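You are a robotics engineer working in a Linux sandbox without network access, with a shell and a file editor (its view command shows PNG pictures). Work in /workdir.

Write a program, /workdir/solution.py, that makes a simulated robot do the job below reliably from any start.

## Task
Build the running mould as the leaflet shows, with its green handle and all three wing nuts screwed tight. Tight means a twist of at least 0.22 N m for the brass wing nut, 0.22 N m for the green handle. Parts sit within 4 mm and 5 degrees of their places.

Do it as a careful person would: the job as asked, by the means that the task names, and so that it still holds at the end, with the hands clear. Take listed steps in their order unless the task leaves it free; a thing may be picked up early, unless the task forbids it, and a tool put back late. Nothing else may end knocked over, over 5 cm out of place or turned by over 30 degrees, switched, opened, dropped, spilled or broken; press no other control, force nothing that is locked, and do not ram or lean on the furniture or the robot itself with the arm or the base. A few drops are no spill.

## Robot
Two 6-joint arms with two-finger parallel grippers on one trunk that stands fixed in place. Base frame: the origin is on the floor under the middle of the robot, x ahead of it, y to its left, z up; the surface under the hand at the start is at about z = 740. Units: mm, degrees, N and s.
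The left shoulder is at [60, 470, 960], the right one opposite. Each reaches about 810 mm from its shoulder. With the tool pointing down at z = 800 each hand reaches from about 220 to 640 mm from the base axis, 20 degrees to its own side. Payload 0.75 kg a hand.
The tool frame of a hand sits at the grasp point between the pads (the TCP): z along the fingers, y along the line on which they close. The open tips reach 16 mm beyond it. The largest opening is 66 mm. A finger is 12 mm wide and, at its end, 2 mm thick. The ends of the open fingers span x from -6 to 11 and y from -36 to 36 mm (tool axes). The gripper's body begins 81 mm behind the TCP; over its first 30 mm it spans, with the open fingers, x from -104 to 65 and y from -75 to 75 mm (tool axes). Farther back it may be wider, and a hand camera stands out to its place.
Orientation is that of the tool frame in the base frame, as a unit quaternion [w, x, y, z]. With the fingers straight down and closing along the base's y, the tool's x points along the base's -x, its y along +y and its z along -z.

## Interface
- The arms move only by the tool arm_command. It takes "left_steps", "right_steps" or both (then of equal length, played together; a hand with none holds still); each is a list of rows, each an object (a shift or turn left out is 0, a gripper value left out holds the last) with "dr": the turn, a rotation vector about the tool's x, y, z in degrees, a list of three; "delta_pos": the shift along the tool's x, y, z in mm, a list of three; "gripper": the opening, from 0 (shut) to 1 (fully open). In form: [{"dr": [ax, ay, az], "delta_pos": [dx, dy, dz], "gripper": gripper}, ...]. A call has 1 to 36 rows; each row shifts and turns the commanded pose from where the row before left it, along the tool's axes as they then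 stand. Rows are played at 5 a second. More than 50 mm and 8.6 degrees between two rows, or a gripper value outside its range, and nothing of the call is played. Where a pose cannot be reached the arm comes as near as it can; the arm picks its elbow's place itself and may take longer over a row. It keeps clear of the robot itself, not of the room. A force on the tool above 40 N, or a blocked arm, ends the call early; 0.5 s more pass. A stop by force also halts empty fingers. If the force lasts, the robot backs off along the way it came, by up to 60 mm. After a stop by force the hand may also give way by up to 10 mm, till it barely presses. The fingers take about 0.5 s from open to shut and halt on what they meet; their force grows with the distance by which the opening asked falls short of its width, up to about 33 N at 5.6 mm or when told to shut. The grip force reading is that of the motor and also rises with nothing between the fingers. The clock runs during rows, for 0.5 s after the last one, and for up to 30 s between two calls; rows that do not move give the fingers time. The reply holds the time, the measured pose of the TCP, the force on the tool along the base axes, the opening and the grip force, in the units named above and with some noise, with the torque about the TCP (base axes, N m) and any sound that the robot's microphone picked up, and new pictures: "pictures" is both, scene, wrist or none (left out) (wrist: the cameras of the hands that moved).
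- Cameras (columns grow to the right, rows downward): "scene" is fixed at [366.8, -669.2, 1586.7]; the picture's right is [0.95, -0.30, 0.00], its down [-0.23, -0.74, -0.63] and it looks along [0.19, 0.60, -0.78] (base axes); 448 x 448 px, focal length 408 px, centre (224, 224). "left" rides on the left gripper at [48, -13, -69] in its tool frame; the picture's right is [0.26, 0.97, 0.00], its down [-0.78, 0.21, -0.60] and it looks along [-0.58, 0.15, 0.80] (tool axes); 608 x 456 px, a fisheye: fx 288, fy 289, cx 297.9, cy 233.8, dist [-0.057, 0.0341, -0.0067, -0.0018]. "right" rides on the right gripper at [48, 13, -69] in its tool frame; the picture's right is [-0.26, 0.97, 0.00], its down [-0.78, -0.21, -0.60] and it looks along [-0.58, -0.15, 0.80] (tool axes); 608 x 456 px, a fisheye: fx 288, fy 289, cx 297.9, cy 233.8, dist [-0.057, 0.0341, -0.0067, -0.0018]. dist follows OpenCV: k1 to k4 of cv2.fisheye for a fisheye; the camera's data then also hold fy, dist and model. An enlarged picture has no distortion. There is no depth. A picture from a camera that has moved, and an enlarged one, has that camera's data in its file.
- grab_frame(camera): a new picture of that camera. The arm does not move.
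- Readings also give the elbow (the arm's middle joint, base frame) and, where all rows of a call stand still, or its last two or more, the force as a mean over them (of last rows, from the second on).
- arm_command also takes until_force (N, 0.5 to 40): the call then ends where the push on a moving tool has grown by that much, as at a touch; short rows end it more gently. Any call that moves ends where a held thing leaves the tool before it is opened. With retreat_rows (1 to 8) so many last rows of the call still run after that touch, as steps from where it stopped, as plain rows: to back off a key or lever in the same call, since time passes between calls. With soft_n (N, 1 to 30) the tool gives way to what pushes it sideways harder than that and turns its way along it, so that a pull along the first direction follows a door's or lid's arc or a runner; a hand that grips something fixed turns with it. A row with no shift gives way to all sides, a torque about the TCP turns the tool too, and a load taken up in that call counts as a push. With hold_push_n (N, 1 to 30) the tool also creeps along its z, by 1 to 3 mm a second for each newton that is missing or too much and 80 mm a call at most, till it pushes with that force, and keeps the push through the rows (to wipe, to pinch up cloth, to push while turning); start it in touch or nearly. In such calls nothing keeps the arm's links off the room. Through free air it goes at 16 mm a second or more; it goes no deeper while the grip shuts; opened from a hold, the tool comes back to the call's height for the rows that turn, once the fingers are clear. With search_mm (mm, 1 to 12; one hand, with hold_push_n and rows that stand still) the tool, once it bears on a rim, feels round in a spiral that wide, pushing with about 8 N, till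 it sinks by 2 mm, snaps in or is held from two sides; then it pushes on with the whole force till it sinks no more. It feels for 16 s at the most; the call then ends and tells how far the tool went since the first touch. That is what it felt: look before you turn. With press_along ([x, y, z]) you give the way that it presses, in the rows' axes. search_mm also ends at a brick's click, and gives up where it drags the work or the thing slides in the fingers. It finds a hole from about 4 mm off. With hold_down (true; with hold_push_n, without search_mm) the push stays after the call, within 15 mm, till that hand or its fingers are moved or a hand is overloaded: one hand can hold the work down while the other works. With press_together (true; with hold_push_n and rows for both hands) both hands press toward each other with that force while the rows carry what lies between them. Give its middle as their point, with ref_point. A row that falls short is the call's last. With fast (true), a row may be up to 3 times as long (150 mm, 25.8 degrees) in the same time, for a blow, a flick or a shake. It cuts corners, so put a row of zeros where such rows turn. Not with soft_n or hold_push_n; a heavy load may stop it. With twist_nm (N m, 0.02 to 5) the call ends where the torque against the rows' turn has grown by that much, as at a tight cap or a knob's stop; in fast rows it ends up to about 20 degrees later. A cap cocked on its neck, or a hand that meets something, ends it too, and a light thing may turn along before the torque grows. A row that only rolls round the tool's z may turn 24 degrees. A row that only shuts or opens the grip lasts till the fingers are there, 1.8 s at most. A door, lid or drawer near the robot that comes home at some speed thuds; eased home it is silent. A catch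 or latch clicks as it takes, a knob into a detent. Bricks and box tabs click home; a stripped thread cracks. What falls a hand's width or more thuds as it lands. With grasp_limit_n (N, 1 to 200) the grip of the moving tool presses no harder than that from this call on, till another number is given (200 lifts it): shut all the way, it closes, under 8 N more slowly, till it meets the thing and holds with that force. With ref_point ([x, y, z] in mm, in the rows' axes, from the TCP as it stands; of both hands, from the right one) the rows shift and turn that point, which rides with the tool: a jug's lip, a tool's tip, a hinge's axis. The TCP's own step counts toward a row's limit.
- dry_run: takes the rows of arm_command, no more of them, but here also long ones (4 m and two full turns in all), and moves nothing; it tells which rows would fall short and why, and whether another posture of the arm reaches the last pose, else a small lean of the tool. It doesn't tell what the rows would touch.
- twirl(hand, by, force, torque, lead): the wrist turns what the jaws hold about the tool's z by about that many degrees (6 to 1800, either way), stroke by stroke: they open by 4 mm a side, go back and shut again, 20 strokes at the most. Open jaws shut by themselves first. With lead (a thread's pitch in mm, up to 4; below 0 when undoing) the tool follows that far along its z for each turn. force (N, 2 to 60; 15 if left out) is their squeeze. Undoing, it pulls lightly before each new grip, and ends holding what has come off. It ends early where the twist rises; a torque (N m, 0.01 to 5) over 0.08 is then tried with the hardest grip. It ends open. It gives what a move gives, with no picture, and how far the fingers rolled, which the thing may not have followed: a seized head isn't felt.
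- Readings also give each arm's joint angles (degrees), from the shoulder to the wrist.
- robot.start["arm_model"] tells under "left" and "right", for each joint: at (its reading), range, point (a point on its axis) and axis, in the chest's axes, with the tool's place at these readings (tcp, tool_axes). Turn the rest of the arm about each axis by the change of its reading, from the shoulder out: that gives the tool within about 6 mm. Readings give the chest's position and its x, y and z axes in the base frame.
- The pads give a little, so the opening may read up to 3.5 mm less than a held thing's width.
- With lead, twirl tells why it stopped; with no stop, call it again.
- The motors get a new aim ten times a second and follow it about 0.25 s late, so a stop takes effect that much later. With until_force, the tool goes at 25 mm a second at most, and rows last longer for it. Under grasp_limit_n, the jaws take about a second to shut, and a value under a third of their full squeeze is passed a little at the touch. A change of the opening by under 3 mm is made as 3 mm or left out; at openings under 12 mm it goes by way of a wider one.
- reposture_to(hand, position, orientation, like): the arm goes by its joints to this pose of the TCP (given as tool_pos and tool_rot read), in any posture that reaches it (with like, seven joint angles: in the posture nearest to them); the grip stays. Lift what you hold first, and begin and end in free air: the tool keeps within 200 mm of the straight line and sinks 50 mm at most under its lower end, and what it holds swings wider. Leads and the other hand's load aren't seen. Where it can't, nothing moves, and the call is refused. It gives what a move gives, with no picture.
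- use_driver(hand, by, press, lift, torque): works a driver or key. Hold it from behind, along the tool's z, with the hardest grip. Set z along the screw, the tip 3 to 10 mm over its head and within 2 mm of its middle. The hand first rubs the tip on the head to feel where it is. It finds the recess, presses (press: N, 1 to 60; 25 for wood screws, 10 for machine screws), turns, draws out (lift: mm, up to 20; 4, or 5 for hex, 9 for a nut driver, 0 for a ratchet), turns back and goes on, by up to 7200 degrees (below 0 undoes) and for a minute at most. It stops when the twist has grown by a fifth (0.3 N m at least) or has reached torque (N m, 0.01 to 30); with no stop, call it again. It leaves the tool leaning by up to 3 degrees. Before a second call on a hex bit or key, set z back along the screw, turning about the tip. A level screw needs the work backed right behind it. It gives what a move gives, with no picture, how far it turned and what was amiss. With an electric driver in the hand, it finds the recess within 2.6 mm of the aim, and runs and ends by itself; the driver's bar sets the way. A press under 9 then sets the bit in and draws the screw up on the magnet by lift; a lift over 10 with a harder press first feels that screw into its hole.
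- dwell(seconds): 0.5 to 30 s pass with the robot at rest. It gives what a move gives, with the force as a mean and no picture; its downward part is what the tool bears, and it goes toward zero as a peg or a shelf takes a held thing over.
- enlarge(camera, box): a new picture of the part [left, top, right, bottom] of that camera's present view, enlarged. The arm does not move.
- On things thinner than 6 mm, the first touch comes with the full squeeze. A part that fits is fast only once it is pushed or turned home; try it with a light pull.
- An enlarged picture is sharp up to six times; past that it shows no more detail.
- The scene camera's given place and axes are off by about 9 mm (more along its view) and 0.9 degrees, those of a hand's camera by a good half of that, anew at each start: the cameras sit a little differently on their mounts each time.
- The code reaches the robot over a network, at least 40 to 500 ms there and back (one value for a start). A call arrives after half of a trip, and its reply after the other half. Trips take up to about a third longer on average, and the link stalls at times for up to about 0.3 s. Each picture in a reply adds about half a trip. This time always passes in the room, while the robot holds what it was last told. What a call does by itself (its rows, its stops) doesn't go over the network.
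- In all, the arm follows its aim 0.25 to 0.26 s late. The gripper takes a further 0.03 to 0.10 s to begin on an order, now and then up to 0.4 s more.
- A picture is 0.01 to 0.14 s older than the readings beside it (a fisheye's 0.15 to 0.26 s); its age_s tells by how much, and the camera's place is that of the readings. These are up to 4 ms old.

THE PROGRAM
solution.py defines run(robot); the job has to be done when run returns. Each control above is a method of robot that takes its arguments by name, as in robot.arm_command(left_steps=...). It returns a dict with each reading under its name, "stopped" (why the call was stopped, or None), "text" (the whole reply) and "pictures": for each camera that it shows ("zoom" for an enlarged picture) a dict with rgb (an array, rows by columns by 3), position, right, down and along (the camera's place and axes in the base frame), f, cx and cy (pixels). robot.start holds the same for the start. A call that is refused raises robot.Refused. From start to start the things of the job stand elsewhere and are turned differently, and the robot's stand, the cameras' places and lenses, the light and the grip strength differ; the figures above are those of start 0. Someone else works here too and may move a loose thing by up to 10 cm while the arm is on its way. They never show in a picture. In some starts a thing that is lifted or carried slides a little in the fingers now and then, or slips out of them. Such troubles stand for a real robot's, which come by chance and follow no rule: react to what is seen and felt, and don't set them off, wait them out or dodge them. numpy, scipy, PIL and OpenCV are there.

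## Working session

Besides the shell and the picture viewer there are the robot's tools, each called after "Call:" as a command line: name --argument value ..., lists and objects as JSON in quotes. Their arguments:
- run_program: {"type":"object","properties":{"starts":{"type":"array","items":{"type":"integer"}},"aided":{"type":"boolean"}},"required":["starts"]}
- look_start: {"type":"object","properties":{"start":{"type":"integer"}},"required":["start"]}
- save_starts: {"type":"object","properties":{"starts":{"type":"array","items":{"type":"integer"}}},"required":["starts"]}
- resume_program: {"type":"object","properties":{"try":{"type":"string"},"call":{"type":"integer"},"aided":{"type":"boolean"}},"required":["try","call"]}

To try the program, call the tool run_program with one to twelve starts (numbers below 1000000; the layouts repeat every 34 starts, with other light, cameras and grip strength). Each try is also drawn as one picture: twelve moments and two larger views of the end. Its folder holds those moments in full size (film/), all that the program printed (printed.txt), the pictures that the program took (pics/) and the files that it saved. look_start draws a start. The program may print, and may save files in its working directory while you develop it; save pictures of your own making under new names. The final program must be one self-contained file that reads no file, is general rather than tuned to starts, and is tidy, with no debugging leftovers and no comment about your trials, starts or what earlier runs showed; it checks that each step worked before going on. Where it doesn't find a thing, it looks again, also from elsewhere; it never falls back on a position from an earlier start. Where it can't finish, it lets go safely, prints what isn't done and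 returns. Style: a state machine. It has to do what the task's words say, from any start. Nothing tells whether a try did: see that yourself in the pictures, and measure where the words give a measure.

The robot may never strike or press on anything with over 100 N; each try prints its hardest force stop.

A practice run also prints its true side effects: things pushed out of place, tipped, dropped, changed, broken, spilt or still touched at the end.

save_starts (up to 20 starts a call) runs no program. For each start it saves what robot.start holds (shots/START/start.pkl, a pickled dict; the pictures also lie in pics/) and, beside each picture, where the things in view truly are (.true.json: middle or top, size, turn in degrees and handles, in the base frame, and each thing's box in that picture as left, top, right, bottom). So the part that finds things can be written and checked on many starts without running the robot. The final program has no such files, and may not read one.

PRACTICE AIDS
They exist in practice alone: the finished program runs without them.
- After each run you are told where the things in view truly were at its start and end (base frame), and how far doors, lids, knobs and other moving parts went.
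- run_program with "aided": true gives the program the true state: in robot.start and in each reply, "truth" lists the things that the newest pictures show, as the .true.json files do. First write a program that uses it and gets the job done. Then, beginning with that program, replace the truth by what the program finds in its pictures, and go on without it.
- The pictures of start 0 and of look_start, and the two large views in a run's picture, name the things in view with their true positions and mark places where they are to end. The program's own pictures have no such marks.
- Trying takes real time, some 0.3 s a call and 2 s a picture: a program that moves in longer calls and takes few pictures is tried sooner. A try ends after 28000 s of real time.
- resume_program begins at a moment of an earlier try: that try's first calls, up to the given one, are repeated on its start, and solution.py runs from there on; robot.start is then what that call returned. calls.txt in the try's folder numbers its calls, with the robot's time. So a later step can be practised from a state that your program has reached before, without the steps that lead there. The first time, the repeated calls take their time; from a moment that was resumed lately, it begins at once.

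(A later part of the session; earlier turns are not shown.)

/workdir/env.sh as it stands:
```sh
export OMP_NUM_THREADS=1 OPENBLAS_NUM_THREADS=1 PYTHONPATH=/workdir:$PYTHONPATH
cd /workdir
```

```bash
. /workdir/env.sh; cd /workdir; cat src/p5*.py src/p6*.py
```

```text
# ---------------------------------------------------------------- moving about

PARK = np.array([-30, -35, 120, 0, 90, 0.0])
SURVEY = np.array([[-13, -14, 129, -21, 51, -59], [-6, -12, 127, -20, 54, -106], [-5, 18, 94, -23, 56, -52],
                   [41, 24, 92, -63, 80, -106], [42, 43, 61, -53, 98, -128], [56, 45, 51, -42, 54, -128],
                   [33, 28, 76, -24, 52, -148], [36, 17, 106, 65, 56, 9], [55, 10, 99, -9, 79, 41],
                   [15, 17, 82, 6, 64, 149], [-12, 10, 108, 55, 35, 133]], float)
FAR = 40.0
TRUNK = Body('trunk', Shape().block((0, 187), (-900, 900), (700, 847)).done(2000), np.eye(4))


class Setback(Exception):
    """A move that did not work; the state machine looks again and tries once more."""


class Stopped(Setback):
    """The robot has ended a move early."""


def separation(a, b):
    """How far two bodies are apart, up to FAR; below 0 where they meet."""
    least = FAR
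    if norm(a.centre - b.centre) < a.shape.radius + b.shape.radius + FAR:
        for one, other in ((a, b), (b, a)):
            points = apply(inv(other.T) @ one.T, one.shape.skin)
            points = points[(np.abs(points - other.shape.centre) < other.shape.half + FAR).all(1)]
            if len(points):
                least = min(least, float(other.shape.distance(points).min()))
    return least


def limb_gap(limbs, body):
    if norm(limbs - body.centre).min() > body.shape.radius + LIMB + FAR:
        return FAR
    return float(body.shape.distance(apply(inv(body.T), limbs)).min() - LIMB)


def arm_gap(arm, q, moving, other, their_q):
    """How near an arm and the bodies that move with it come to the other arm."""
    limbs, theirs, their_hand = arm.limbs(q), other.limbs(their_q), other.hand(other.tool(their_q))
    return min(norm(limbs[:, None] - theirs).min() - 2 * LIMB, limb_gap(limbs, their_hand),
               *(min(limb_gap(theirs, body), separation(body, their_hand)) for body in moving))


def room(arm, q, moving, bodies):
    """How near an arm and the bodies that move with it come to the robot's trunk and to these bodies on the bench."""
    limbs = arm.limbs(q)
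    least = min(limbs[:, 2].min() - LIMB - BENCH, *(separation(part, TRUNK) for part in moving))
    for body in bodies:
        least = min(least, *(separation(part, body) for part in moving), limb_gap(limbs, body))
    return float(least)


def lowest(body):
    return float(apply(body.T, body.shape.corners)[:, 2].min() - BENCH)


class Rig:
    """Both arms and the things on the bench: moves that keep clear of them, and pictures."""

    def __init__(self, robot):
        self.robot = robot
        self.arms = [Arm(name, robot.start) for name in ('left', 'right')]
        self.bodies, self.reserved, self.bench = [], [], None
        self.failures = collections.Counter()
        self.random = np.random.default_rng(0)

    def other(self, arm):
        return self.arms[arm is self.arms[0]]

    def others(self, *bodies):
        return [body for body in self.bodies if body not in bodies]

    def named(self, name):
        return [body for body in self.bodies if body.name == name]

    def call(self, control, **arguments):
        try:
            reply = getattr(self.robot, control)(**arguments)
        except self.robot.Refused as refusal:
            raise Setback(f'{control} was refused: {refusal}') from refusal
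        if 'left_tool_pos' in reply:
            for arm in self.arms:
                arm.read(reply)
                if arm.load:
                    arm.load.T = arm.tool() @ arm.hold
        return reply

    def play(self, arm, aims, **options):
        """Sends the arm's aim through these joint angles, one row each."""
        aims = [aim for a, b in zip([arm.aim] + aims, aims) for aim in arm.bridge(a, b)]
        for first in range(0, len(aims), 36):
            adrift, arm.adrift = arm.adrift, True
            try:
                reply = self.call('arm_command', **{arm.name + '_steps': [arm.row(aim) for aim in aims[first:first + 36]]}, **options)
                if reply['stopped'] or 'out of reach' in reply['text']:
                    raise Stopped(f'the {arm.name} arm was stopped: {reply["stopped"] or "out of reach"}')
            except Setback:
                arm.told(arm.aim_for(arm.q))
                raise
            arm.adrift = adrift
        return reply

    def follow(self, arm, path, pace=1.0, relax=True):
        """Leads the readings through these postures, at this share of the full speed.

        Relaxed, the arm ends with no strain on its joints' friction, so that it stays where it is.
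        """
        aims, start = [], arm.q
        for goal in path:
            count = int(np.ceil(arm.effort(start, goal) / pace))
            way = np.clip((goal - start) / 0.06, -1, 1)
            shares = np.linspace(0, 1, max(count, 1) + 1)[1:]
            if goal is path[-1] and count > 1:
                shares = np.r_[shares[:-1], 1 - 0.45 / count, 1 - 0.12 / count, 1]
            aims += [arm.aim_for(q, way) for q in start + shares[:, None] * (goal - start)]
            start = goal
        return self.play(arm, aims + aims[-1:] + [aims[-1], arm.aim_for(start)] * relax)

    def resume(self, arm):
        """Tells the arm its aim anew, as after a stop; it has to stand in free air."""
        arm.told(arm.aim_for(arm.q))
        self.call('reposture_to', hand=arm.name, position=arm.sent[:3, 3].tolist(), like=np.insert(arm.aim, 2, 0).tolist(),
                  orientation=Rotation.from_matrix(arm.sent[:3, :3]).as_quat()[[3, 0, 1, 2]].tolist())
        arm.adrift = False

    def posture(self, arm, T):
        q = arm.postures(T)
        if np.isnan(q).any():
            raise Setback(f'the {arm.name} arm cannot reach {T[:3, 3].round()}')
        return q

    def line(self, arm, T, speed=60.0):
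        """Moves the tool straight to a pose at so many mm a second."""
        start = arm.tool()
        count = int(max(np.array(gap(start, T)) / [15, 6])) + 1
        path = [self.posture(arm, blend(start, T, share)) for share in np.linspace(0, 1, count + 1)[1:]]
        if np.abs(np.diff([arm.q] + path, axis=0)).max() > 60:
            raise Setback(f'the {arm.name} wrist would have to flip')
        return self.follow(arm, path, speed / 225)

    def settle(self, arm, T, within=0.8, tries=5, tips=circle(15, 3, 10)):
        """Corrects the aim till these points of the tool stand where they are at T; tells the miss."""
        goal = self.posture(arm, T)
        for attempt in range(tries + 1):
            miss = norm((apply(arm.tool(), tips) - apply(T, tips)) * [1, 1, 0.6]).max()
            if miss < within or attempt == tries:
                return miss
            self.follow(arm, [arm.spared(goal)], 0.2)

    def view(self, arm):
        picture = self.call('grab_frame', camera=arm.name)['pictures'][arm.name]
        view = View(picture, arm.camera(), [arm.hand(whole=False), self.other(arm).hand()])
        view.arm, view.q, view.width = arm, arm.q, arm.width
        return view

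    def clearance(self, arm, q):
        """How near the arm and its load come to the bench, the things on it and the other arm."""
        T, other = arm.tool(q), self.other(arm)
        moving = [arm.hand(T)] + ([arm.load.at(T @ arm.hold)] if arm.load else [])
        return min(room(arm, q, moving, self.others(arm.load)), *map(lowest, moving), arm_gap(arm, q, moving, other, other.q))

    def passable(self, arm, path, ends, margin):
        """Whether a path keeps the margin, or near its ends no less than they have."""
        counts = [int(3 * arm.effort(a, b)) + 2 for a, b in zip(path, path[1:])]
        steps = np.vstack([np.linspace(a, b, n)[1:] for a, b, n in zip(path, path[1:], counts)])
        for index in self.random.permutation(len(steps) - 1):
            needed = min(margin, ends[0] + 2 * index - 1, ends[1] + 2 * (len(steps) - index - 2) - 1)
            if self.clearance(arm, steps[index]) < needed:
                return False
        return True

    def route(self, arm, goal):
        """Postures that lead to the goal over and round everything."""
        ends = self.clearance(arm, arm.q), self.clearance(arm, goal)
        for margin in (30, 15):
            for attempt in range(40):
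                rise = (0, 50, 100, 170)[attempt % 4]
                via = [arm.raised(arm.q, rise), arm.raised(goal, rise)] if rise else []
                if attempt >= 4:
                    middle = (arm.q + goal) / 2 + self.random.normal(size=6) * [10, 0, 0, 20, 20, 30]
                    middle[1:3] += self.random.uniform(0, 0.8, 2) * (PARK - middle)[1:3]
                    via.insert(len(via) // 2, np.clip(middle, LIMITS[:, 0] + 10, LIMITS[:, 1] - 10))
                if self.passable(arm, [arm.q] + via + [goal], ends, margin):
                    return via + [goal]
        raise Setback(f'no free way for the {arm.name} arm')

    def go(self, arm, goal):
        if arm.adrift and self.clearance(arm, arm.q) > 10:
            self.resume(arm)
        if np.abs(goal - arm.q).max() > 1.5:
            self.follow(arm, self.route(arm, goal), 0.7 if arm.load else 1.0)

    def grip(self, arm, opening, **options):
        arm.opening = float(np.clip(opening, 0, OPEN))
        self.play(arm, [arm.aim] * 3, **options)

    def survey(self, vary=0.0):
        """Pictures of the whole bench from high above it, in postures varied by so many degrees."""
        views = []
        for arm in self.arms:
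            self.go(arm, PARK)
        for arm in [arm for arm in self.arms if not arm.load]:
            for q in SURVEY:
                self.follow(arm, [q + vary * self.random.uniform(-1, 1, 6) * [0.5, 0, 0, 1, 1, 2]])
                self.play(arm, [arm.aim] * 2)
                views.append(self.view(arm))
            self.follow(arm, [PARK])
        return views


# ---------------------------------------------------------------- finding things

WORK_AREA = np.array([[170.0, -680.0], [830.0, 680.0]])
LEAFLET_AREA = np.array([[600.0, -450.0], [1000.0, 450.0]])
ON_BENCH = slack([10, 10, 0.08], [0.15, 0.15, 15])
SLACKS = dict(template=slack([10, 10, 6], [8, 8, 15]), nut=slack([10, 10, 1], [4, 4, 15]), handle=slack([10, 10, 1], [4, 4, 15]))
LIES = dict(
    slipper=[(np.eye(3), 0)], rest=[(np.eye(3), 0)], leaflet=[(np.eye(3), 0)],
    stock=[(np.eye(3), 0), (ry(90), 0), (ry(-90), 0)],
    brace=[(np.eye(3), 0), (rx(90), 0)],
    nut=[(rx(90), -0.5), (np.eye(3), 0)],
    handle=[(rx(77), 0), (np.eye(3), 0)],
    template=[(ry(roll), 0) for roll in (-69, 90, 180, -25, 0, 25, 55, 125, -45, -90, -125)]
    + [(rx(pitch), 0) for pitch in (-13, -7, 7, 13)] + [(np.eye(3), 12), (ry(-75), 8), (ry(-59), 0)])


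def ramp(value, low, high):
    return np.clip((value - low) / (high - low), 0, 1)


def colours(view):
    """For each kind of thing, how much each pixel looks like it; the bench's colour is the measure."""
    if 'colours' not in view.cache:
        light = np.log(cv2.GaussianBlur(view.rgb.astype(np.float32), (0, 0), 0.7) + 6)
        bench = bench_pixels(view)[1]
        red, green, blue = np.moveaxis(light - (np.median(light[bench], 0) if bench.sum() > 2000 else np.log([66, 108, 115])), 2, 0)
        warm, yellow = (red - green).astype(np.float32), (green - blue).astype(np.float32)
        brace = ramp(warm - yellow, 0.6, 0.76)
        stock = ramp(yellow - warm, -0.48, -0.38) * ramp(yellow, 0.18, 0.28) * ramp(warm, 0.45, 0.6) * ramp(green, -0.7, -0.4)
        wood = ramp(warm, 0.55, 0.65) * ramp(yellow, 0.08, 0.16) * (1 - brace) * (1 - 0.7 * stock)
        nut = ramp(yellow - 0.5 * warm, 0.02, 0.2) * ramp(warm, 0.25, 0.45)
        found = dict(
            brace=brace, stock=stock, slipper=wood, rest=wood, nut=nut,
            handle=ramp(yellow, 0.15, 0.27) * ramp(warm, 0.5, 0.35),
            template=np.maximum(ramp(warm, 0.3, 0.48), ramp(warm - green, 0.4, 0.6)) * ramp(yellow, 0.17, 0.1)
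            * ramp(warm, 0.72, 0.6) * ramp(green, -0.9, -0.6),
            leaflet=ramp(warm, 0.35, 0.5) * ramp(green, 0, 0.3),
            bench=ramp(warm, 0.45, 0.25) * ramp(yellow, 0.2, 0.1) * ramp(warm - green, 0.6, 0.4))
        view.cache['colours'] = {name: (255 * image).astype(np.uint8) for name, image in found.items()}
    return view.cache['colours']


def open_pixels(view, bodies):
    """Where a picture shows the room with neither the robot nor these bodies in the way."""
    pixels = np.moveaxis(np.mgrid[2:view.size[1]:4, 2:view.size[0]:4][::-1], 0, 2) - 0.5
    ends = view.centre + 900 * view.rays(pixels).reshape(-1, 3)
    free = view.sees(ends, bodies).reshape(pixels.shape[:2]).astype(np.uint8)
    return cv2.resize(cv2.erode(free, disc(3)), tuple(view.size), interpolation=cv2.INTER_NEAREST)


def bench_outline(views):
    """The corners of the bench top, as far as the views show it."""
    shown = sum(bench_map(view)[1] for view in views) > 1.5
    shown = cv2.morphologyEx(shown.astype(np.uint8), cv2.MORPH_OPEN, disc(15))
    corners = cv2.convexHull(np.argwhere(shown).astype(np.int32))[:, 0] * MAP_STEP + MAP_CORNER
    return Shape().solid(np.vstack([np.insert(corners, 2, z, 1) for z in (0, 2000)])).done(500)


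def colour_volume(views, name, corner, cells, step, known):
    """For each cell of a grid: the share of the views that show the thing's colour there, not the bench."""
    flat = (np.moveaxis(np.indices(cells[:2] + (1,)), 0, 3)[:, :, 0] * step + corner).astype(np.float32)
    shown, against = np.zeros((2,) + cells, np.float32)
    for view in views:
        evidence = np.dstack([colours(view)[name], colours(view)['bench']]) * open_pixels(view, known)[..., None]
        for level in range(cells[2]):
            points = flat[::2, ::2] + level * step * Z
            coarse = np.dstack([view.project(points), ramp(norm(points - view.centre), 800, 300) / 255]).astype(np.float32)
            fine = cv2.warpAffine(coarse, np.eye(2, 3) * 2, cells[1::-1], borderMode=cv2.BORDER_REPLICATE)
            seen = cv2.remap(evidence, fine[..., :2].copy(), None, cv2.INTER_LINEAR)
            shown[..., level] += fine[..., 2] * seen[..., 0]
            against[..., level] += fine[..., 2] * seen[..., 1]
    return shown / (shown + 2 * against + 0.1 + 0.03 * len(views))


@functools.cache
def probes(name):
    """Points within a thing's shape, and points just outside it."""
    shape = SHAPES[name]
    rim = np.clip(shape.radius / 6, 4, 12)
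    points = shape.centre + np.random.default_rng(0).uniform(-1, 1, (40000, 3)) * (shape.half + 2 * rim)
    if name == 'leaflet':
        points = points[(points[:, 2] > 0) & (points[:, 2] < 20) & (points[:, 1] < -50)]
    distance = shape.distance(points)
    return points[distance < 0][:120], points[(distance > 0.6 * rim) & (distance < 1.4 * rim)][:120]


def resting(shape, R, place, lift=0.0):
    """The pose of a shape that is turned by R and lies on the bench with its middle over a place."""
    p = np.append(place[:2], 0) - R @ shape.centre
    return pose(R, [p[0], p[1], BENCH + lift - (shape.corners @ R[2]).min()])


def guesses(views, name, region, bench, known, most):
    """The poses on the bench that best match where the thing's colour is seen."""
    shape, (inner, outer) = SHAPES[name], probes(name)
    step = 3.0 if shape.radius < 40 else 4.0
    tall = max(apply(resting(shape, R, Z, lift), inner)[:, 2].max() - BENCH for R, lift in LIES[name])
    corner = np.append(region[0] - shape.radius - 20, BENCH + 1.5)
    cells = tuple(np.ceil(np.append(region[1] + shape.radius + 20 - corner[:2], tall + 14) / step).astype(int) + 1)
    volume = colour_volume(views, name, corner, cells, step, known)
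    span = int(min(shape.radius / 2, 100 if name == 'leaflet' else 30) / step)
    near = cv2.dilate(cv2.blur(volume.max(2), (3, 3)), disc(2 * span + 1))
    places = np.argwhere(near[::2, ::2] > 0.25) * 2
    spots = np.insert(places * step + corner[:2], 2, BENCH, 1)
    places = places[((spots[:, :2] >= region[0]) & (spots[:, :2] <= region[1])).all(1)
                    & (bench.distance(spots) < {'rest': -35, 'slipper': -25, 'leaflet': 100}.get(name, 0))]
    strides, volume, found = np.array([cells[1] * cells[2], cells[2], 1]), volume.ravel(), []
    patches = places // (8 if name == 'template' else 2) @ [1000, 1]
    for (R, lift), yaw in itertools.product(LIES[name], range(0, 360, 24 if shape.radius < 40 else 5)):
        T, score = resting(shape, rz(yaw) @ R, np.zeros(2), lift), 0
        for points, weight in ((inner, 1), (outer, -0.6)):
            offsets = np.rint((apply(T, points) - [0, 0, corner[2]]) / step).astype(int)
            offsets = offsets[(offsets[:, 2] >= 0) & (offsets[:, 2] < cells[2])] @ strides
            score = score + weight * volume.take(places[:, :1] * strides[0] + places[:, 1:] * strides[1] + offsets, mode='clip').mean(1)
        order = np.argsort(-score)
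        for index in order[np.sort(np.unique(patches[order], return_index=True)[1])[:12]]:
            found.append((score[index], shifted(T, np.append(places[index] * step + corner[:2], 0))))
    chosen = []
    for score, T in sorted(found, key=lambda f: -f[0]):
        if len(chosen) == most or score < 0.12:
            break
        apart = np.array([norm(apply(T, inner[:12]) - apply(other, inner[:12])).mean() for other in chosen])
        if (apart > 2.5 * step).all() and (apart < 1.5 * shape.radius).sum() < 10:
            chosen.append(T)
    return chosen


def nearest_views(views, body, known, most):
    """The views that show most of a body, and largest."""
    points = apply(body.T, probes(body.name)[0][:30])
    worth = [view.sees(points, known).mean() / norm(view.centre - body.centre) for view in views]
    return [views[i] for i in np.argsort(worth)[::-1][:most] if worth[i] > 0]


def colour_share(views, body, known):
    """Of what the views show where the body is taken to be: the share that has its colour."""
    points, shares = apply(body.T, probes(body.name)[0]), []
    for view in views:
        column, row = np.rint(view.project(points[view.sees(points, known)])).astype(int).T
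        shares.append((colours(view)[body.name][row, column] + 255.0 - colours(view)['bench'][row, column]) / 510)
    return float(np.concatenate(shares + [[0]]).mean())


def refine(views, body, known, reaches=(8, 4, 2), loose=None):
    """Fits the body to the views; returns how well they agree with it, from 0 to 1."""
    edges, count = fit(views, {body: SLACKS.get(body.name, ON_BENCH) if loose is None else loose}, known, reaches)[body]
    return edges * count / (count + 3) * colour_share(views, body, known)


def find(views, name, region, bench, known, count=1):
    """Up to count things of this name, apart from the known ones; the best first."""
    scored = []
    for T in guesses(views, name, region, bench, known, 30 if name == 'template' else 8 + 6 * count):
        body = Body(name, SHAPES[name], T)
        scored.append((refine(nearest_views(views, body, known, 4), body, known, (12, 8, 4, 2)), body))
    found = []
    for score, body in sorted(scored, key=lambda s: -s[0]):
        sure = sum(other.score > 0.6 for other in found) >= count
        if len(found) < count + 2 and not sure and score > 0.2 and not any(overlap(body, other) for other in found + known):
            body = polish(views, body, known)
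            found += [] if any(overlap(body, other) for other in found + known) else [body]
    return sorted((body for body in found if body.score > 0.38), key=lambda body: -body.score)[:count]


def overlap(body, other):
    return (other.shape.distance(apply(inv(other.T) @ body.T, probes(body.name)[0])) < 0).mean() > 0.25


def polish(views, body, known, rounds=3):
    """The best fit among a body's pose and the poses that are easily mistaken for it."""
    views = nearest_views(views, body, known, 6)
    if body.shape.radius < 40:
        twins = [turned(body.T, rz(yaw), body.centre) for yaw in range(0, 360, 45)]
    else:
        twins = [body.T] + [body.T @ pose(None, way * 6 * np.eye(3)[body.shape.half.argmax()]) for way in (-1, 1)]
        if body.name in ('rest', 'leaflet'):
            twins += [body.T @ pose(None, way * np.eye(3)[body.shape.half[:2].argmin()]) for way in (-21, -14, -7, 7, 14, 21)]
        if body.name == 'leaflet':
            twins += [body.T @ pose(None, way * X) for way in (-45, -30, -15, 15, 30, 45)]
        if body.name == 'slipper':
            twins += [turned(T, rz(180), body.centre) for T in twins]
        if body.name == 'template':
            twins += [turned(body.T, rmat(roll * body.T[:3, 1]), body.centre) for roll in (-10, 10)]
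            twins += [body.T @ pose(rz(180), [0, y, 0]) for y in (137, 157, 177)]
    twins = [body.at(T) for T in twins]
    for twin in twins:
        twin.score = refine(views, twin, known, (5, 3, 2, 2))
    best = max(twins, key=lambda twin: twin.score)
    again = rounds > 1 and best.score < 0.6 and norm(best.centre - body.centre) > 4
    return polish(views, best, known, rounds - 1) if again else best
```

```bash
. /workdir/env.sh; cd /workdir; cat src/p7*.py
```

```text
# ---------------------------------------------------------------- grasps and the order of moves

class Grasp:
    """The tool's pose in a part's frame. Only a final grasp can put the part in its place."""

    def __init__(self, contact, approach, closing, depth, width, final, cost):
        self.T = frame(approach, closing, contact) @ pose(None, [-PAD_X, 0, depth - TIP])
        self.width, self.final, self.cost = width, final, cost
        self.opening = min(width + 17, OPEN)

    def at(self, T):
        grasp = copy.copy(self)
        grasp.T = T
        return grasp


def fan(contact, approach, closing, depth, width, tilts, final=False, cost=0.0):
    """Grasps at one place, tilted about the line on which the fingers close, either way round."""
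    return [Grasp(contact, rmat(tilt * closing) @ approach, way * closing, depth, width, final, cost + abs(tilt) / 200)
            for tilt in tilts for way in (1, -1)]


def on_axis(height, depth, width):
    """Grasps from above with the part's axis on that of the wrist."""
    return [Grasp([0, way * PAD_X, height], -Z, way * X, depth, width, True, 0) for way in (1, -1)]


TILTS = (0, -15, 15, -30, 30, -45, 45, -57, 57)
GRASPS = dict(
    slipper=fan([4, 0, 10], -Z, Y, 5, 50, TILTS, True) + fan([19, 0, 29], -Z, Y, 7, 44, TILTS, True, 0.2),
    stock=fan([0, 10, 58], -Z, X, 12, 18, TILTS[:5], True) + fan([0, 55, 58], -Z, X, 12, 18, TILTS)
    + [g for side in (-X, X) for g in fan([0, 83, 52.5], side, Z, 5, 35, (0, -30, 30), cost=0.5)],
    brace=fan([0, 0, 8], -Z, Y, 4.5, 24, TILTS[:5], True) + fan([0, 0, 8.5], -Z, Y, 4, 24, TILTS[5:], True)
    + [g for x in (-55, 55) for g in fan([x, 0, 8], -Z, Y, 4.2, 24, (0, -25, 25, -45, 45), cost=0.7)]
    + [g for side in (-Y, Y) for g in fan([30, 0, 5.8], side, Z, 7, 11.6, (0, -30, 30), cost=0.5)],
    nut=on_axis(15, 9, 41) + fan([0, 0, 14.6], -Z, X, 3.6, 41, (-45, 45, -135, 135))
    + fan([0, 0, 14.6], -Z, X, 4.5, 41, (-65, 65, -90, 90, -115, 115)) + fan([0, 0, 14.6], -Z, X, 3, 41, (-35, 35, -145, 145), cost=0.3)
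    + fan([0, 1, 5], -Y, Z, 3, 11, TILTS[:5], cost=1),
    handle=on_axis(32, 9, 36) + fan([0, 0, 32], -Z, X, 8, 36, (-22, 22, -38, 38, -52, 52, -77, 77, -105, 105, -125, 125))
    + fan([0, 0, 22], -Y, Z, 5, 44, TILTS, cost=0.7),
    template=[g for y in (60, 82, 104) for g in fan([0, y, 64], -Z, X, 6, 23, TILTS, True, abs(y - 82) / 100)]
    + [g for y, z in ((63, 50.8), (82, 52), (101, 50.8)) for g in fan([10.5, y, z], -X, Z, 7.5, 41, (0, -20, 20, -40, 40))]
    + [g for y in (55, 82, 109) for g in fan([-10.5, y, 64], X, Z, 9, 16, (0, -20, 20, -40, 40), cost=abs(y - 82) / 100)]
    + [g for y in (60, 104) for g in fan([0, y, 62], Z, X, 5, 23, (0, -20, 20, -40, 40))])


@functools.cache
def crowding(name, grasp):
    """A cost for how near the part comes to the hand's camera."""
    room = SHAPES[name].distance(apply(grasp.T, [[48, 0, -69]]))[0]
    return 3 * ramp(room, 65, 20) ** 2 if room > 15 else np.inf


def dislike(rig, body, grasp):
    """What speaks against a grasp wherever the part lies."""
    return grasp.cost + crowding(body.name, grasp) + 2 * rig.failures[body, grasp]


def way_in(T):
    """The direction in which open fingers come down on a part without touching it."""
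    return unit(T[..., :3, 1] * T[..., 2:3, 1] - Z)


def backed(T, by, aloft=False):
    """The tool so far back on its way to a part that lies on the bench or is held aloft."""
    return shifted(T, -by * np.where(np.asarray(aloft)[..., None], T[..., :3, 2], way_in(T)))


RISE = 45.0
COMFORT = np.array([30, 9, 30, 50, 30, 45])


def leeway(q):
    return np.minimum(q - LIMITS[:, 0], LIMITS[:, 1] - q)


def strain(arm, tools, aloft=False, fine=False):
    """How awkward it is for the arm to come down to these tool poses; inf where it cannot. Fine work needs a bent elbow."""
    q, above = arm.postures(tools), arm.postures(backed(tools, RISE, aloft))
    cost = (ramp(leeway(q), COMFORT, 0) ** 2).sum(-1) + (np.abs(q - above).max(-1) / 40) ** 2 + (q[..., 3] / 170) ** 2
    cost = cost + fine * (np.maximum(65 - q[..., 2], 0) / 18) ** 2
    return np.where(np.isfinite(cost) & (leeway(q) > 1.5).all(-1), cost, np.inf)


def grasp_strain(arm, grasp, poses, aloft=False, fine=False):
    """The strain of a grasp on a part at these poses; inf where the fingers would meet the bench."""
    tools, cost = poses @ grasp.T, np.full(len(poses), np.inf)
    aloft, fine = np.broadcast_arrays(aloft, fine, cost)[:2]
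    heights = (tools[:, 2, :3] @ hand_shape(round(grasp.opening)).corners.T).min(1) + tools[:, 2, 3] - BENCH
    usable = (heights > 0.3) & (aloft | (np.abs(tools[:, 2, 1]) < 0.75))
    cost[usable] = strain(arm, tools[usable], aloft[usable], fine[usable])
    return cost


def tightness(arm, T, opening, bodies, ghosts=(), aloft=False, part=None):
    """A cost for how near the hand comes to things on its way to a pose; inf if it is too near, or meets the part it is after."""
    least = FAR
    for back in (0, 20, RISE):
        tool = backed(T, back, aloft)
        q, hand = arm.postures(tool), arm.hand(tool, opening)
        if np.isnan(q).any() or part and separation(hand, part) < 1.5:
            return np.inf
        least = min(least, room(arm, q, [hand], bodies) - back / 10,
                    *(min(separation(hand, ghost), limb_gap(arm.limbs(q), ghost)) - 18 for ghost in ghosts))
    return 2 * ramp(least, 10, 1) ** 2 if least > 1 else np.inf


def aliases(body):
    """The poses that a part has as well; a round part's x axis is made level."""
    if body.name != 'handle':
        return np.array([body.T, body.T @ pose(rx(180), [0, 0, 11.6])][:2 if body.name == 'brace' else 1])
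    axis = body.T[:3, 2]
    if axis[2] > 0.9:
        return np.array([body.T @ pose(rz(yaw)) for yaw in range(0, 180, 15)])
    return frame(axis, Z, body.T[:3, 3])[None]


def picking_cost(rig, body, others):
    """The cost of the easiest grasp on a part as it lies among others."""
    poses, best = aliases(body), np.inf
    options = [(cost + dislike(rig, body, grasp), arm, T, grasp) for arm in rig.arms for grasp in GRASPS[body.name]
               for cost, T in zip(grasp_strain(arm, grasp, poses), poses)]
    for cost, arm, T, grasp in sorted(options, key=lambda option: option[0]):
        if cost < best:
            best = min(best, cost + tightness(arm, T @ grasp.T, grasp.opening, others, part=body.at(T)))
    return best


GRID = 5.0
GRID_SIZE = ((WORK_AREA[1] - WORK_AREA[0]) / GRID).astype(int) + 40


def cells(points):
    return np.clip(np.rint((points[..., :2] - WORK_AREA[0]) / GRID).astype(np.int32) + 20, 0, GRID_SIZE - 1)


def look_up(table):
    return lambda points: table[tuple(np.moveaxis(cells(points), -1, 0))]


def heights(solids):
    """A map of the bench with the tops of these convex solids."""
    table = np.zeros(GRID_SIZE, np.float32)
    for corners in sorted(solids, key=lambda corners: corners[:, 2].max()):
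        cv2.fillConvexPoly(table, cv2.convexHull(cells(corners)[:, ::-1].copy()), corners[:, 2].max())
    return table


def skyline(bodies, ghosts):
    """A function of places on the bench: how high a hand has to stay there."""
    tables = [cv2.dilate(heights([apply(body.T, hull) for body in group for hull in body.shape.hulls]), disc(size)) + margin
              for group, size, margin in ((bodies, 3, 3), (ghosts, 9, 20))]
    return look_up(np.maximum(*tables))


def free_room(bench, bodies):
    """Functions of places on the bench: how far from its rim, and how far from these bodies."""
    masks = heights([bench.corners]) > 0, heights([apply(body.T, body.shape.corners) for body in bodies]) == 0
    return [look_up(GRID * np.minimum(cv2.distanceTransform(mask.astype(np.uint8), cv2.DIST_L2, 5), 100)) for mask in masks]


def spread(poses, points):
    """These points at each of these poses."""
    return points @ poses[:, :3, :3].transpose(0, 2, 1) + poses[:, None, :3, 3]


def lying_about(shape, turns, step):
    """Poses all over the near part of the bench."""
    places = np.mgrid[220:640:step, -560:561:step, :1].reshape(3, -1).T
    return np.vstack([shifted(np.repeat(resting(shape, R, np.zeros(2))[None], len(places), 0), places) for R in turns])


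STABLE = dict(slipper=[np.eye(3)], stock=[np.eye(3)], brace=[np.eye(3)], nut=[np.eye(3), rx(90)],
              handle=[np.eye(3), rx(77)], template=[ry(90), ry(-69)])


def set_downs(rig, body, lies):
    """Poses in which a part may be put down in one of these lies, and a cost for the lack of room there."""
    poses = lying_about(body.shape, [rz(yaw) @ R for R in lies for yaw in range(0, 360, 30)], 40)
    rim, things = free_room(rig.bench, rig.others(body) + rig.reserved + [TRUNK])
    points = spread(poses, probes(body.name)[1][:30])
    rim, things = rim(points).min(1), things(points).min(1)
    cost = 1.5 * ramp(things, 100, 10) ** 2 + ramp(rim, 50, 10) ** 2 + norm(poses[:, :2, 3] - body.centre[:2]) / 700
    return poses[(rim > 15) & (things > 15)], cost[(rim > 15) & (things > 15)]


@functools.cache
def meeting_poses(name):
    """Poses in the air between the arms, where one hand may take a part from the other."""
    turns = Rotation.random(900, rng=0).as_matrix()
    places = np.random.default_rng(0).uniform([300, -50, BENCH + 170], [460, 50, BENCH + 240], (len(turns), 3))
    return np.array([pose(R, p - R @ SHAPES[name].centre) for R, p in zip(turns, places)])


@functools.cache
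def clash(giving, taking):
    """A cost for how close two hands come with these grasps on one part."""
    if not taking.final:
        return np.inf
    giver, taker = (Body('', hand_shape(round(g.opening)), g.T) for g in (giving, taking))
    least = min(separation(giver.at(shifted(giver.T, -a * giver.T[:3, 2])), taker.at(shifted(taker.T, -b * taker.T[:3, 2])))
                for a, b in ((0, 0), (20, 0), (0, 20)))
    return 2 * ramp(least, 25, 6) ** 2 if least > 6 else np.inf


START, GOAL, DOWN, AIR = range(4)
OVERHEAD = dict(slipper=45 * Z, stock=86 * Z, template=90 * Z + 40 * X, brace=56 * Z, nut=35 * Z, handle=35 * Z)
PASSING = dict(template=2, brace=2, stock=2, nut=6)
DEAD_END = 20.0
Step = collections.namedtuple('Step', 'arm kind T grasp')


class Plan:
    """The cheapest chain of grasps, set-downs and handovers that takes a part to one of its goals.

    Each step is an arm with a grasp on the part at a pose. Collisions are checked only along the
    cheapest chain, and then the search is repeated, till a chain holds. Ghosts are what will stand
    on the bench when the part is needed, and some parts will be gone by then. A plan that puts the
    part aside is carried out before that, and ends at its first set-down.
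    """

    def __init__(self, rig, body, goals, goal_costs=0.0, ghosts=(), aside=False, gone=()):
        self.rig, self.body, self.ghosts, self.aside, self.gone = rig, body, ghosts, aside, gone
        self.holder = next((k for k, arm in enumerate(rig.arms) if arm.load is body), None)
        self.grasps = GRASPS[body.name] + [arm.grasp for arm in rig.arms if arm.load is body]
        downs, down_costs = set_downs(rig, body, STABLE[body.name])
        groups = [aliases(body), np.array(goals), downs,
                  meeting_poses(body.name)[:None if body.name in PASSING else 0]]
        self.poses, self.kind = np.vstack(groups), np.repeat(range(4), [len(group) for group in groups])
        self.extra = np.zeros(len(self.poses))
        self.extra[self.kind == GOAL], self.extra[self.kind == DOWN] = goal_costs, down_costs
        self.cost = np.empty((2, len(self.poses), len(self.grasps)), np.float32)
        goal, overhead = self.kind == GOAL, groups[GOAL] @ pose(None, OVERHEAD[body.name])
        for (k, arm), (index, grasp) in itertools.product(enumerate(rig.arms), enumerate(self.grasps)):
            cost = grasp_strain(arm, grasp, self.poses, self.kind == AIR, goal & (body.name != 'slipper'))
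            cost[goal] += np.where(grasp.final & (leeway(arm.postures(overhead @ grasp.T)) > 3).all(1), 0, np.inf)
            self.cost[k, :, index] = cost + (dislike(rig, body, grasp) if grasp in GRASPS[body.name] else 0)
        self.prune()
        self.checked = set()
        self.total, self.steps = self.search()

    def prune(self):
        """Rules out the set-downs at which the hand would plainly be among other things."""
        roof = skyline(self.rig.others(self.body, *self.gone) + [TRUNK], self.ghosts)
        for index, grasp in enumerate(self.grasps):
            nodes = np.flatnonzero((self.kind == DOWN) & np.isfinite(self.cost[..., index]).any(0))
            points = spread(self.poses[nodes] @ grasp.T, hand_shape(round(grasp.opening)).skin[::20])
            self.cost[:, nodes[(points[..., 2] < roof(points)).any(1)], index] = np.inf

    def cheapest(self):
        """The cheapest chain as far as is known: its cost, and the arm, pose and grasp of each step, as numbers."""
        count, cost = len(GRASPS[self.body.name]), self.cost
        ends, air = np.flatnonzero((self.kind == GOAL) | (self.kind == DOWN)), np.flatnonzero(self.kind == AIR)
        passing = np.full((2, len(self.grasps), count), np.inf)
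        for (k, given), taken in itertools.product(np.argwhere(np.isfinite(cost[:, air]).any(1)), range(count)):
            passing[k, given, taken] = PASSING[self.body.name] + clash(self.grasps[given], self.grasps[taken])
            if np.isfinite(passing[k, given, taken]):
                passing[k, given, taken] += (cost[k, air, given] + cost[1 - k, air, taken]).min()
        lying = np.where(self.kind == GOAL, self.extra, np.inf)
        for last in [False] * 3 + [True]:
            if last and self.aside:
                lying = np.where(self.kind == DOWN, np.minimum(lying, self.extra + DEAD_END), np.inf)
            putting = (cost[:, ends] + lying[ends, None]).min(1)
            once = np.minimum(putting, (passing + putting[::-1, None, :count]).min(2))
            holding = np.minimum(putting, (passing + once[::-1, None, :count]).min(2))
            taking = self.extra + 2 + (cost + holding[:, None])[..., :count].min((0, 2))
            lying = np.where(self.kind == START if last else self.kind != GOAL, taking, lying)

        def take(node):
            k, index = np.unravel_index((cost[:, node] + holding)[:, :count].argmin(), (2, count))
            return k, node, index

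        if self.holder is None:
            chain = [take(lying[self.kind == START].argmin())]
            total = lying[chain[0][1]]
        else:
            chain, total = [(self.holder, 0, count)], holding[self.holder, count]
        while np.isfinite(total) and len(chain) < 12:
            k, _, index = chain[-1]
            if holding[k, index] < putting[k, index]:
                taken = (passing[k, index] + once[1 - k, :count]).argmin()
                node = air[(cost[k, air, index] + cost[1 - k, air, taken]).argmin()]
                chain += [(k, node, index), (1 - k, node, taken)]
                continue
            node = ends[(cost[k, ends, index] + lying[ends]).argmin()]
            chain.append((k, node, index))
            if self.kind[node] == GOAL or self.aside:
                return total, chain[self.holder is not None:]
            chain.append(take(node))
        return np.inf, []

    def tightness(self, k, node, index):
        grasp, kind = self.grasps[index], self.kind[node]
        if self.ghosts and kind == GOAL:
            return 0.0
        return tightness(self.rig.arms[k], self.poses[node] @ grasp.T, grasp.opening, self.rig.others(self.body, *self.gone),
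                         self.ghosts if kind == DOWN or not self.aside else (), kind == AIR,
                         self.body.at(self.poses[node]) if grasp in GRASPS[self.body.name] else None)

    def search(self):
        """The cost and the steps of the cheapest chain that holds; no steps if there is none."""
        for _ in range(150):
            (total, chain), before = self.cheapest(), self.cost.copy()
            first = self.holder is None and not self.checked
            starts = [tuple(step) for step in np.argwhere(np.isfinite(self.cost[:, self.kind == START]))] if first else []
            for step in set(chain + starts) - self.checked:
                self.cost[step] += self.tightness(*step)
                self.checked.add(step)
            for given, taken in zip(chain, chain[1:]):
                if self.kind[given[1]] == AIR == self.kind[taken[1]] and not self.can_meet(given, taken):
                    self.cost[:, given[1]] = np.inf
            if all(self.cost[step] < before[step] + 0.1 for step in chain):
                return total, [Step(self.rig.arms[k], self.kind[node], self.poses[node], self.grasps[index]) for k, node, index in chain]
        return np.inf, []

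    def can_meet(self, *steps):
        (giver, p), (taker, q) = ((self.rig.arms[k], self.rig.arms[k].postures(self.poses[node] @ self.grasps[index].T))
                                  for k, node, index in steps)
        return min(norm(giver.limbs(p)[:, None] - taker.limbs(q)).min() - 2 * LIMB, limb_gap(giver.limbs(p), taker.hand(taker.tool(q))),
                   limb_gap(taker.limbs(q), giver.hand(giver.tool(p)))) > 30


def touches(spots, tilts):
    """Tool poses, leaning at random between these tilts, in which shut fingertips touch one of the spots from above."""
    random = np.random.default_rng(0)
    while True:
        T = pose(rz(random.uniform(0, 360)) @ ry(180 - random.uniform(*tilts)) @ rz(random.uniform(0, 360))) @ pose(None, [-PAD_X, 0, -TIP])
        yield shifted(T, spots[random.integers(len(spots))] - apply(T, hand_shape(0).corners)[:, 2].min() * Z)


FACES = dict(slipper=[[-60, 0, 17.6], [60, 0, 17.6]], stock=[[-9, 55, 50], [9, 55, 50]], brace=[[0, 0, 0], [0, 0, 11.6], [0, 12, 6]],
             template=[[11.5, 83, 50], [9.5, 83, 43], [0, 75, 70], [0, 75, 72]], nut=[[0, 7, 4.6]], handle=[[0, 18, 33], [0, 0, 44]])


def best_slide(rig, body):
    """The arm, the pose of its fingertips on a part, and the shift by which they slide it to where a hand can take it."""
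    others, shifts, shares = rig.others(body), [], np.linspace(0, 1, 7)
    apart = np.array([separation(body, other) for other in others])
    for by in np.vstack([circle(length, 16) for length in (50, 80, 120, 160)]):
        way = [body.at(shifted(body.T, share * by)) for share in shares[1:]]
        clear = all((np.array([separation(twin, other) for other in others]) > np.minimum(apart + 0.2 * share * norm(by) - 1, 18)).all()
                    for twin, share in zip(way, shares[1:]))
        if clear and rig.bench.distance(apply(way[-1].T, body.shape.corners) + Z).max() < -10:
            barred = ramp(min((separation(way[-1], ghost) for ghost in rig.reserved), default=FAR), FAR, 20)
            shifts.append((picking_cost(rig, way[-1], others) + 2 * barred + norm(by) / 150, by))
    spots = apply(aliases(body)[0], FACES[body.name])
    tools = np.array(list(itertools.islice(touches(spots[spots[:, 2].argmax()][None], (0, 60)), 600)))
    for cost, by in sorted((shift for shift in shifts if np.isfinite(shift[0])), key=lambda shift: shift[0])[:8]:
        options = [(cost, arm, T) for arm in rig.arms
                   for cost, T in zip(sum(strain(arm, shifted(tools, share * by), fine=True) for share in (0, 0.5, 1)), tools)]
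        for cost, arm, T in sorted((option for option in options if np.isfinite(option[0])), key=lambda option: option[0])[:80]:
            if separation(arm.hand(shifted(T, 8 * Z), 0), body) > 3 and all(
                    tightness(arm, shifted(T, share * by), 0, others) < 0.5 for share in shares[::2]):
                return arm, T, by
    return None


# ---------------------------------------------------------------- where the parts belong

State = enum.Enum('State', 'SURVEY PREPARE SLIPPER STOCK TEMPLATE HANDLE LOW_BRACE HIGH_BRACE LOW_NUT HIGH_NUT STOCK_NUT '
                           'CHECK RECOVER GIVE_UP DONE')
Place = collections.namedtuple('Place', 'part stud seats')
Stud = collections.namedtuple('Stud', 'part top')
STUDS = dict(centre=Stud('slipper', [*CENTRE_STUD, 78.9]), low=Stud('slipper', [*LOW_STUD, 90.8]),
             high=Stud('slipper', [*HIGH_STUD, 102.8]), stock=Stud('stock', [*(STOCK_STUD - CENTRE_STUD), 102.7]))


def seats(spot, z, yaws=(0,)):
    return np.array([pose(rz(yaw), [*spot, z]) for yaw in yaws])


def brace_seats(post, stud, z):
    return seats((post + stud)[:2] / 2, z, azimuth(stud - post) + np.array([0, 180]))


ANY_WAY = range(0, 360, 30)
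PLACES = {
    State.SLIPPER: Place('slipper', None, seats((0, 0), 0)),
    State.STOCK: Place('stock', 'centre', seats(CENTRE_STUD, 0)),
    State.TEMPLATE: Place('template', 'centre', seats(CENTRE_STUD, 0)),
    State.HANDLE: Place('handle', 'centre', seats(CENTRE_STUD, 72, ANY_WAY)),
    State.LOW_BRACE: Place('brace', 'low', brace_seats(LOW_STUD, STOCK_STUD, 71.8)),
    State.HIGH_BRACE: Place('brace', 'high', brace_seats(HIGH_STUD, STOCK_STUD, 83.8)),
    State.LOW_NUT: Place('nut', 'low', seats(LOW_STUD, 83.6, ANY_WAY)),
    State.HIGH_NUT: Place('nut', 'high', seats(HIGH_STUD, 95.6, ANY_WAY)),
    State.STOCK_NUT: Place('nut', 'stock', seats(STOCK_STUD, 95.6, ANY_WAY))}
SCREWS = ('handle', 'nut')
ELBOW_ROOM = 24.0


def ghosts(site, before=None):
    """The mould as it will stand on a site before this step, or in the end."""
    return [Body(place.part, SHAPES[place.part], site @ place.seats[0])
            for state, place in PLACES.items() if before is None or state.value < before.value]


@functools.cache
def props(state):
    """Tool poses, in the slipper's frame, in which shut fingertips hold the mould down while a hand turns this screw."""
    mould = ghosts(np.eye(4), State(state.value + 1))
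    turning = Shape().lathe(0, 0, [(45, 0), (65, 75)]).lathe(0, 0, [(100, 85), (100, 400)]).done(20)
    mould.append(Body('', turning, shifted(mould[-1].T, 15 * Z * (state is State.HANDLE))))
    spots = [[x, y, 17.6] for x in (-64, 64) for y in (-10, 10)]
    if state is State.HANDLE:
        spots += [[x, y, top] for x, top in ((-117, 71.8), (117, 83.8)) for y in (-12, 12)]
    else:
        spots += [[0, -35, 70], [0, 75, 72]] + [apply(body.T, [x, 0, 11.6]) for body in mould if body.name == 'brace' for x in (-50, 0, 50)]

    def clear(T):
        hands = [Body('', hand_shape(0), backed(shifted(T, rise * Z), back, True)) for rise, back in ((6, 0), (12, 25), (12, RISE))]
        return all(separation(hand, body) > 5 and apply(hand.T, hand.shape.corners)[:, 2].min() > 15 for hand in hands for body in mould)

    return np.array(list(itertools.islice(filter(clear, touches(spots, (15, 58))), 300)))


def upright_strain(arm, places):
    """The strain of standing straight above these places with the wrist's roll in mid range."""
    outward = unit((places - arm.shoulder) * [1, 1, 0])
    tools = np.zeros((len(places), 4, 4))
    tools[:, :3], tools[:, 3, 3] = np.stack([-outward, np.cross(Z, outward), 0 * outward - Z, places], 2), 1
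    return strain(arm, tools, fine=True)


def screwing_strain(rig, sites, state, held):
    """How awkward it is on each site for one arm to turn a screw, and for the other to hold the mould if it is to be held."""
    screws, costs = spread(sites, PLACES[state].seats[:1, :3, 3] + (37 if state is State.HANDLE else 22) * Z)[:, 0], []
    for arm in rig.arms:
        costs.append(2 * upright_strain(arm, screws))
        able = np.isfinite(costs[-1])
        if held and able.any():
            costs[-1][able] += np.min([strain(rig.other(arm), sites[able] @ T, True) for T in props(state)[:150]], 0)
    return np.minimum(*costs)


def sites(rig, slipper):
    """Unlike poses for the slipper at which the arms can build the mould, and their rough costs; the best first."""
    poses = np.vstack([[slipper.T], lying_about(slipper.shape, [rz(yaw) for yaw in range(0, 360, 10)], 20)])
    cost = np.r_[0, 2 + norm(poses[1:, :2, 3] - slipper.T[:2, 3]) / 700]
    base = np.mgrid[-130:131:20, -25:26:50, :1].reshape(3, -1).T
    outline = np.vstack([base, np.mgrid[-9:10:18, -46:176:17, :1].reshape(3, -1).T])
    rim, fixtures = (f(spread(poses, outline)).min(1) for f in free_room(rig.bench, [b for b in rig.bodies if b.name not in GRASPS]))
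    cost = cost + np.where((rim > 10) & (fixtures > 35), 2 * ramp(rim, 35, 10) ** 2 + 3 * ramp(fixtures, 110, 35) ** 2, np.inf)
    poses, cost = poses[np.isfinite(cost)], cost[np.isfinite(cost)]
    for body in rig.others(slipper):
        if body.name in GRASPS:
            apart = free_room(rig.bench, [body])[1](spread(poses, base if body.name == 'stock' else outline)).min(1)
            cost = cost + np.where(apart < ELBOW_ROOM + GRID, 5 if body.name == 'template' else 3, 1.5 * ramp(apart, 90, ELBOW_ROOM) ** 2)
    screws = [state for state, place in PLACES.items() if place.part in SCREWS]
    bound = cost + sum(screwing_strain(rig, poses, state, False) for state in screws)
    best = np.argsort(bound)[:min(3000, np.isfinite(bound).sum())]
    poses, cost = poses[best], cost[best] + sum(screwing_strain(rig, poses[best], state, True) for state in screws)
    for name in ('stock', 'template', 'brace'):
        for place, body in zip([place for place in PLACES.values() if place.part == name], rig.named(name)):
            handed = name == 'template' and body.T[2, 2] < 0.8
            cost = cost + np.min([strain(arm, poses @ place.seats[0] @ grasp.T, fine=True) + dislike(rig, body, grasp)
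                                  + (2 + 2 * handed) * ((arm.side * body.T[1, 3] > 0) != handed)
                                  for arm in rig.arms for grasp in GRASPS[name] if grasp.final], 0)
    best = []
    for index in np.argsort(cost)[:np.isfinite(cost).sum()]:
        if len(best) < 12 and all((np.array(gap(poses[index], poses[other])) > (45, 25)).any() for other in best):
            best.append(index)
    return poses[best], cost[best]
```

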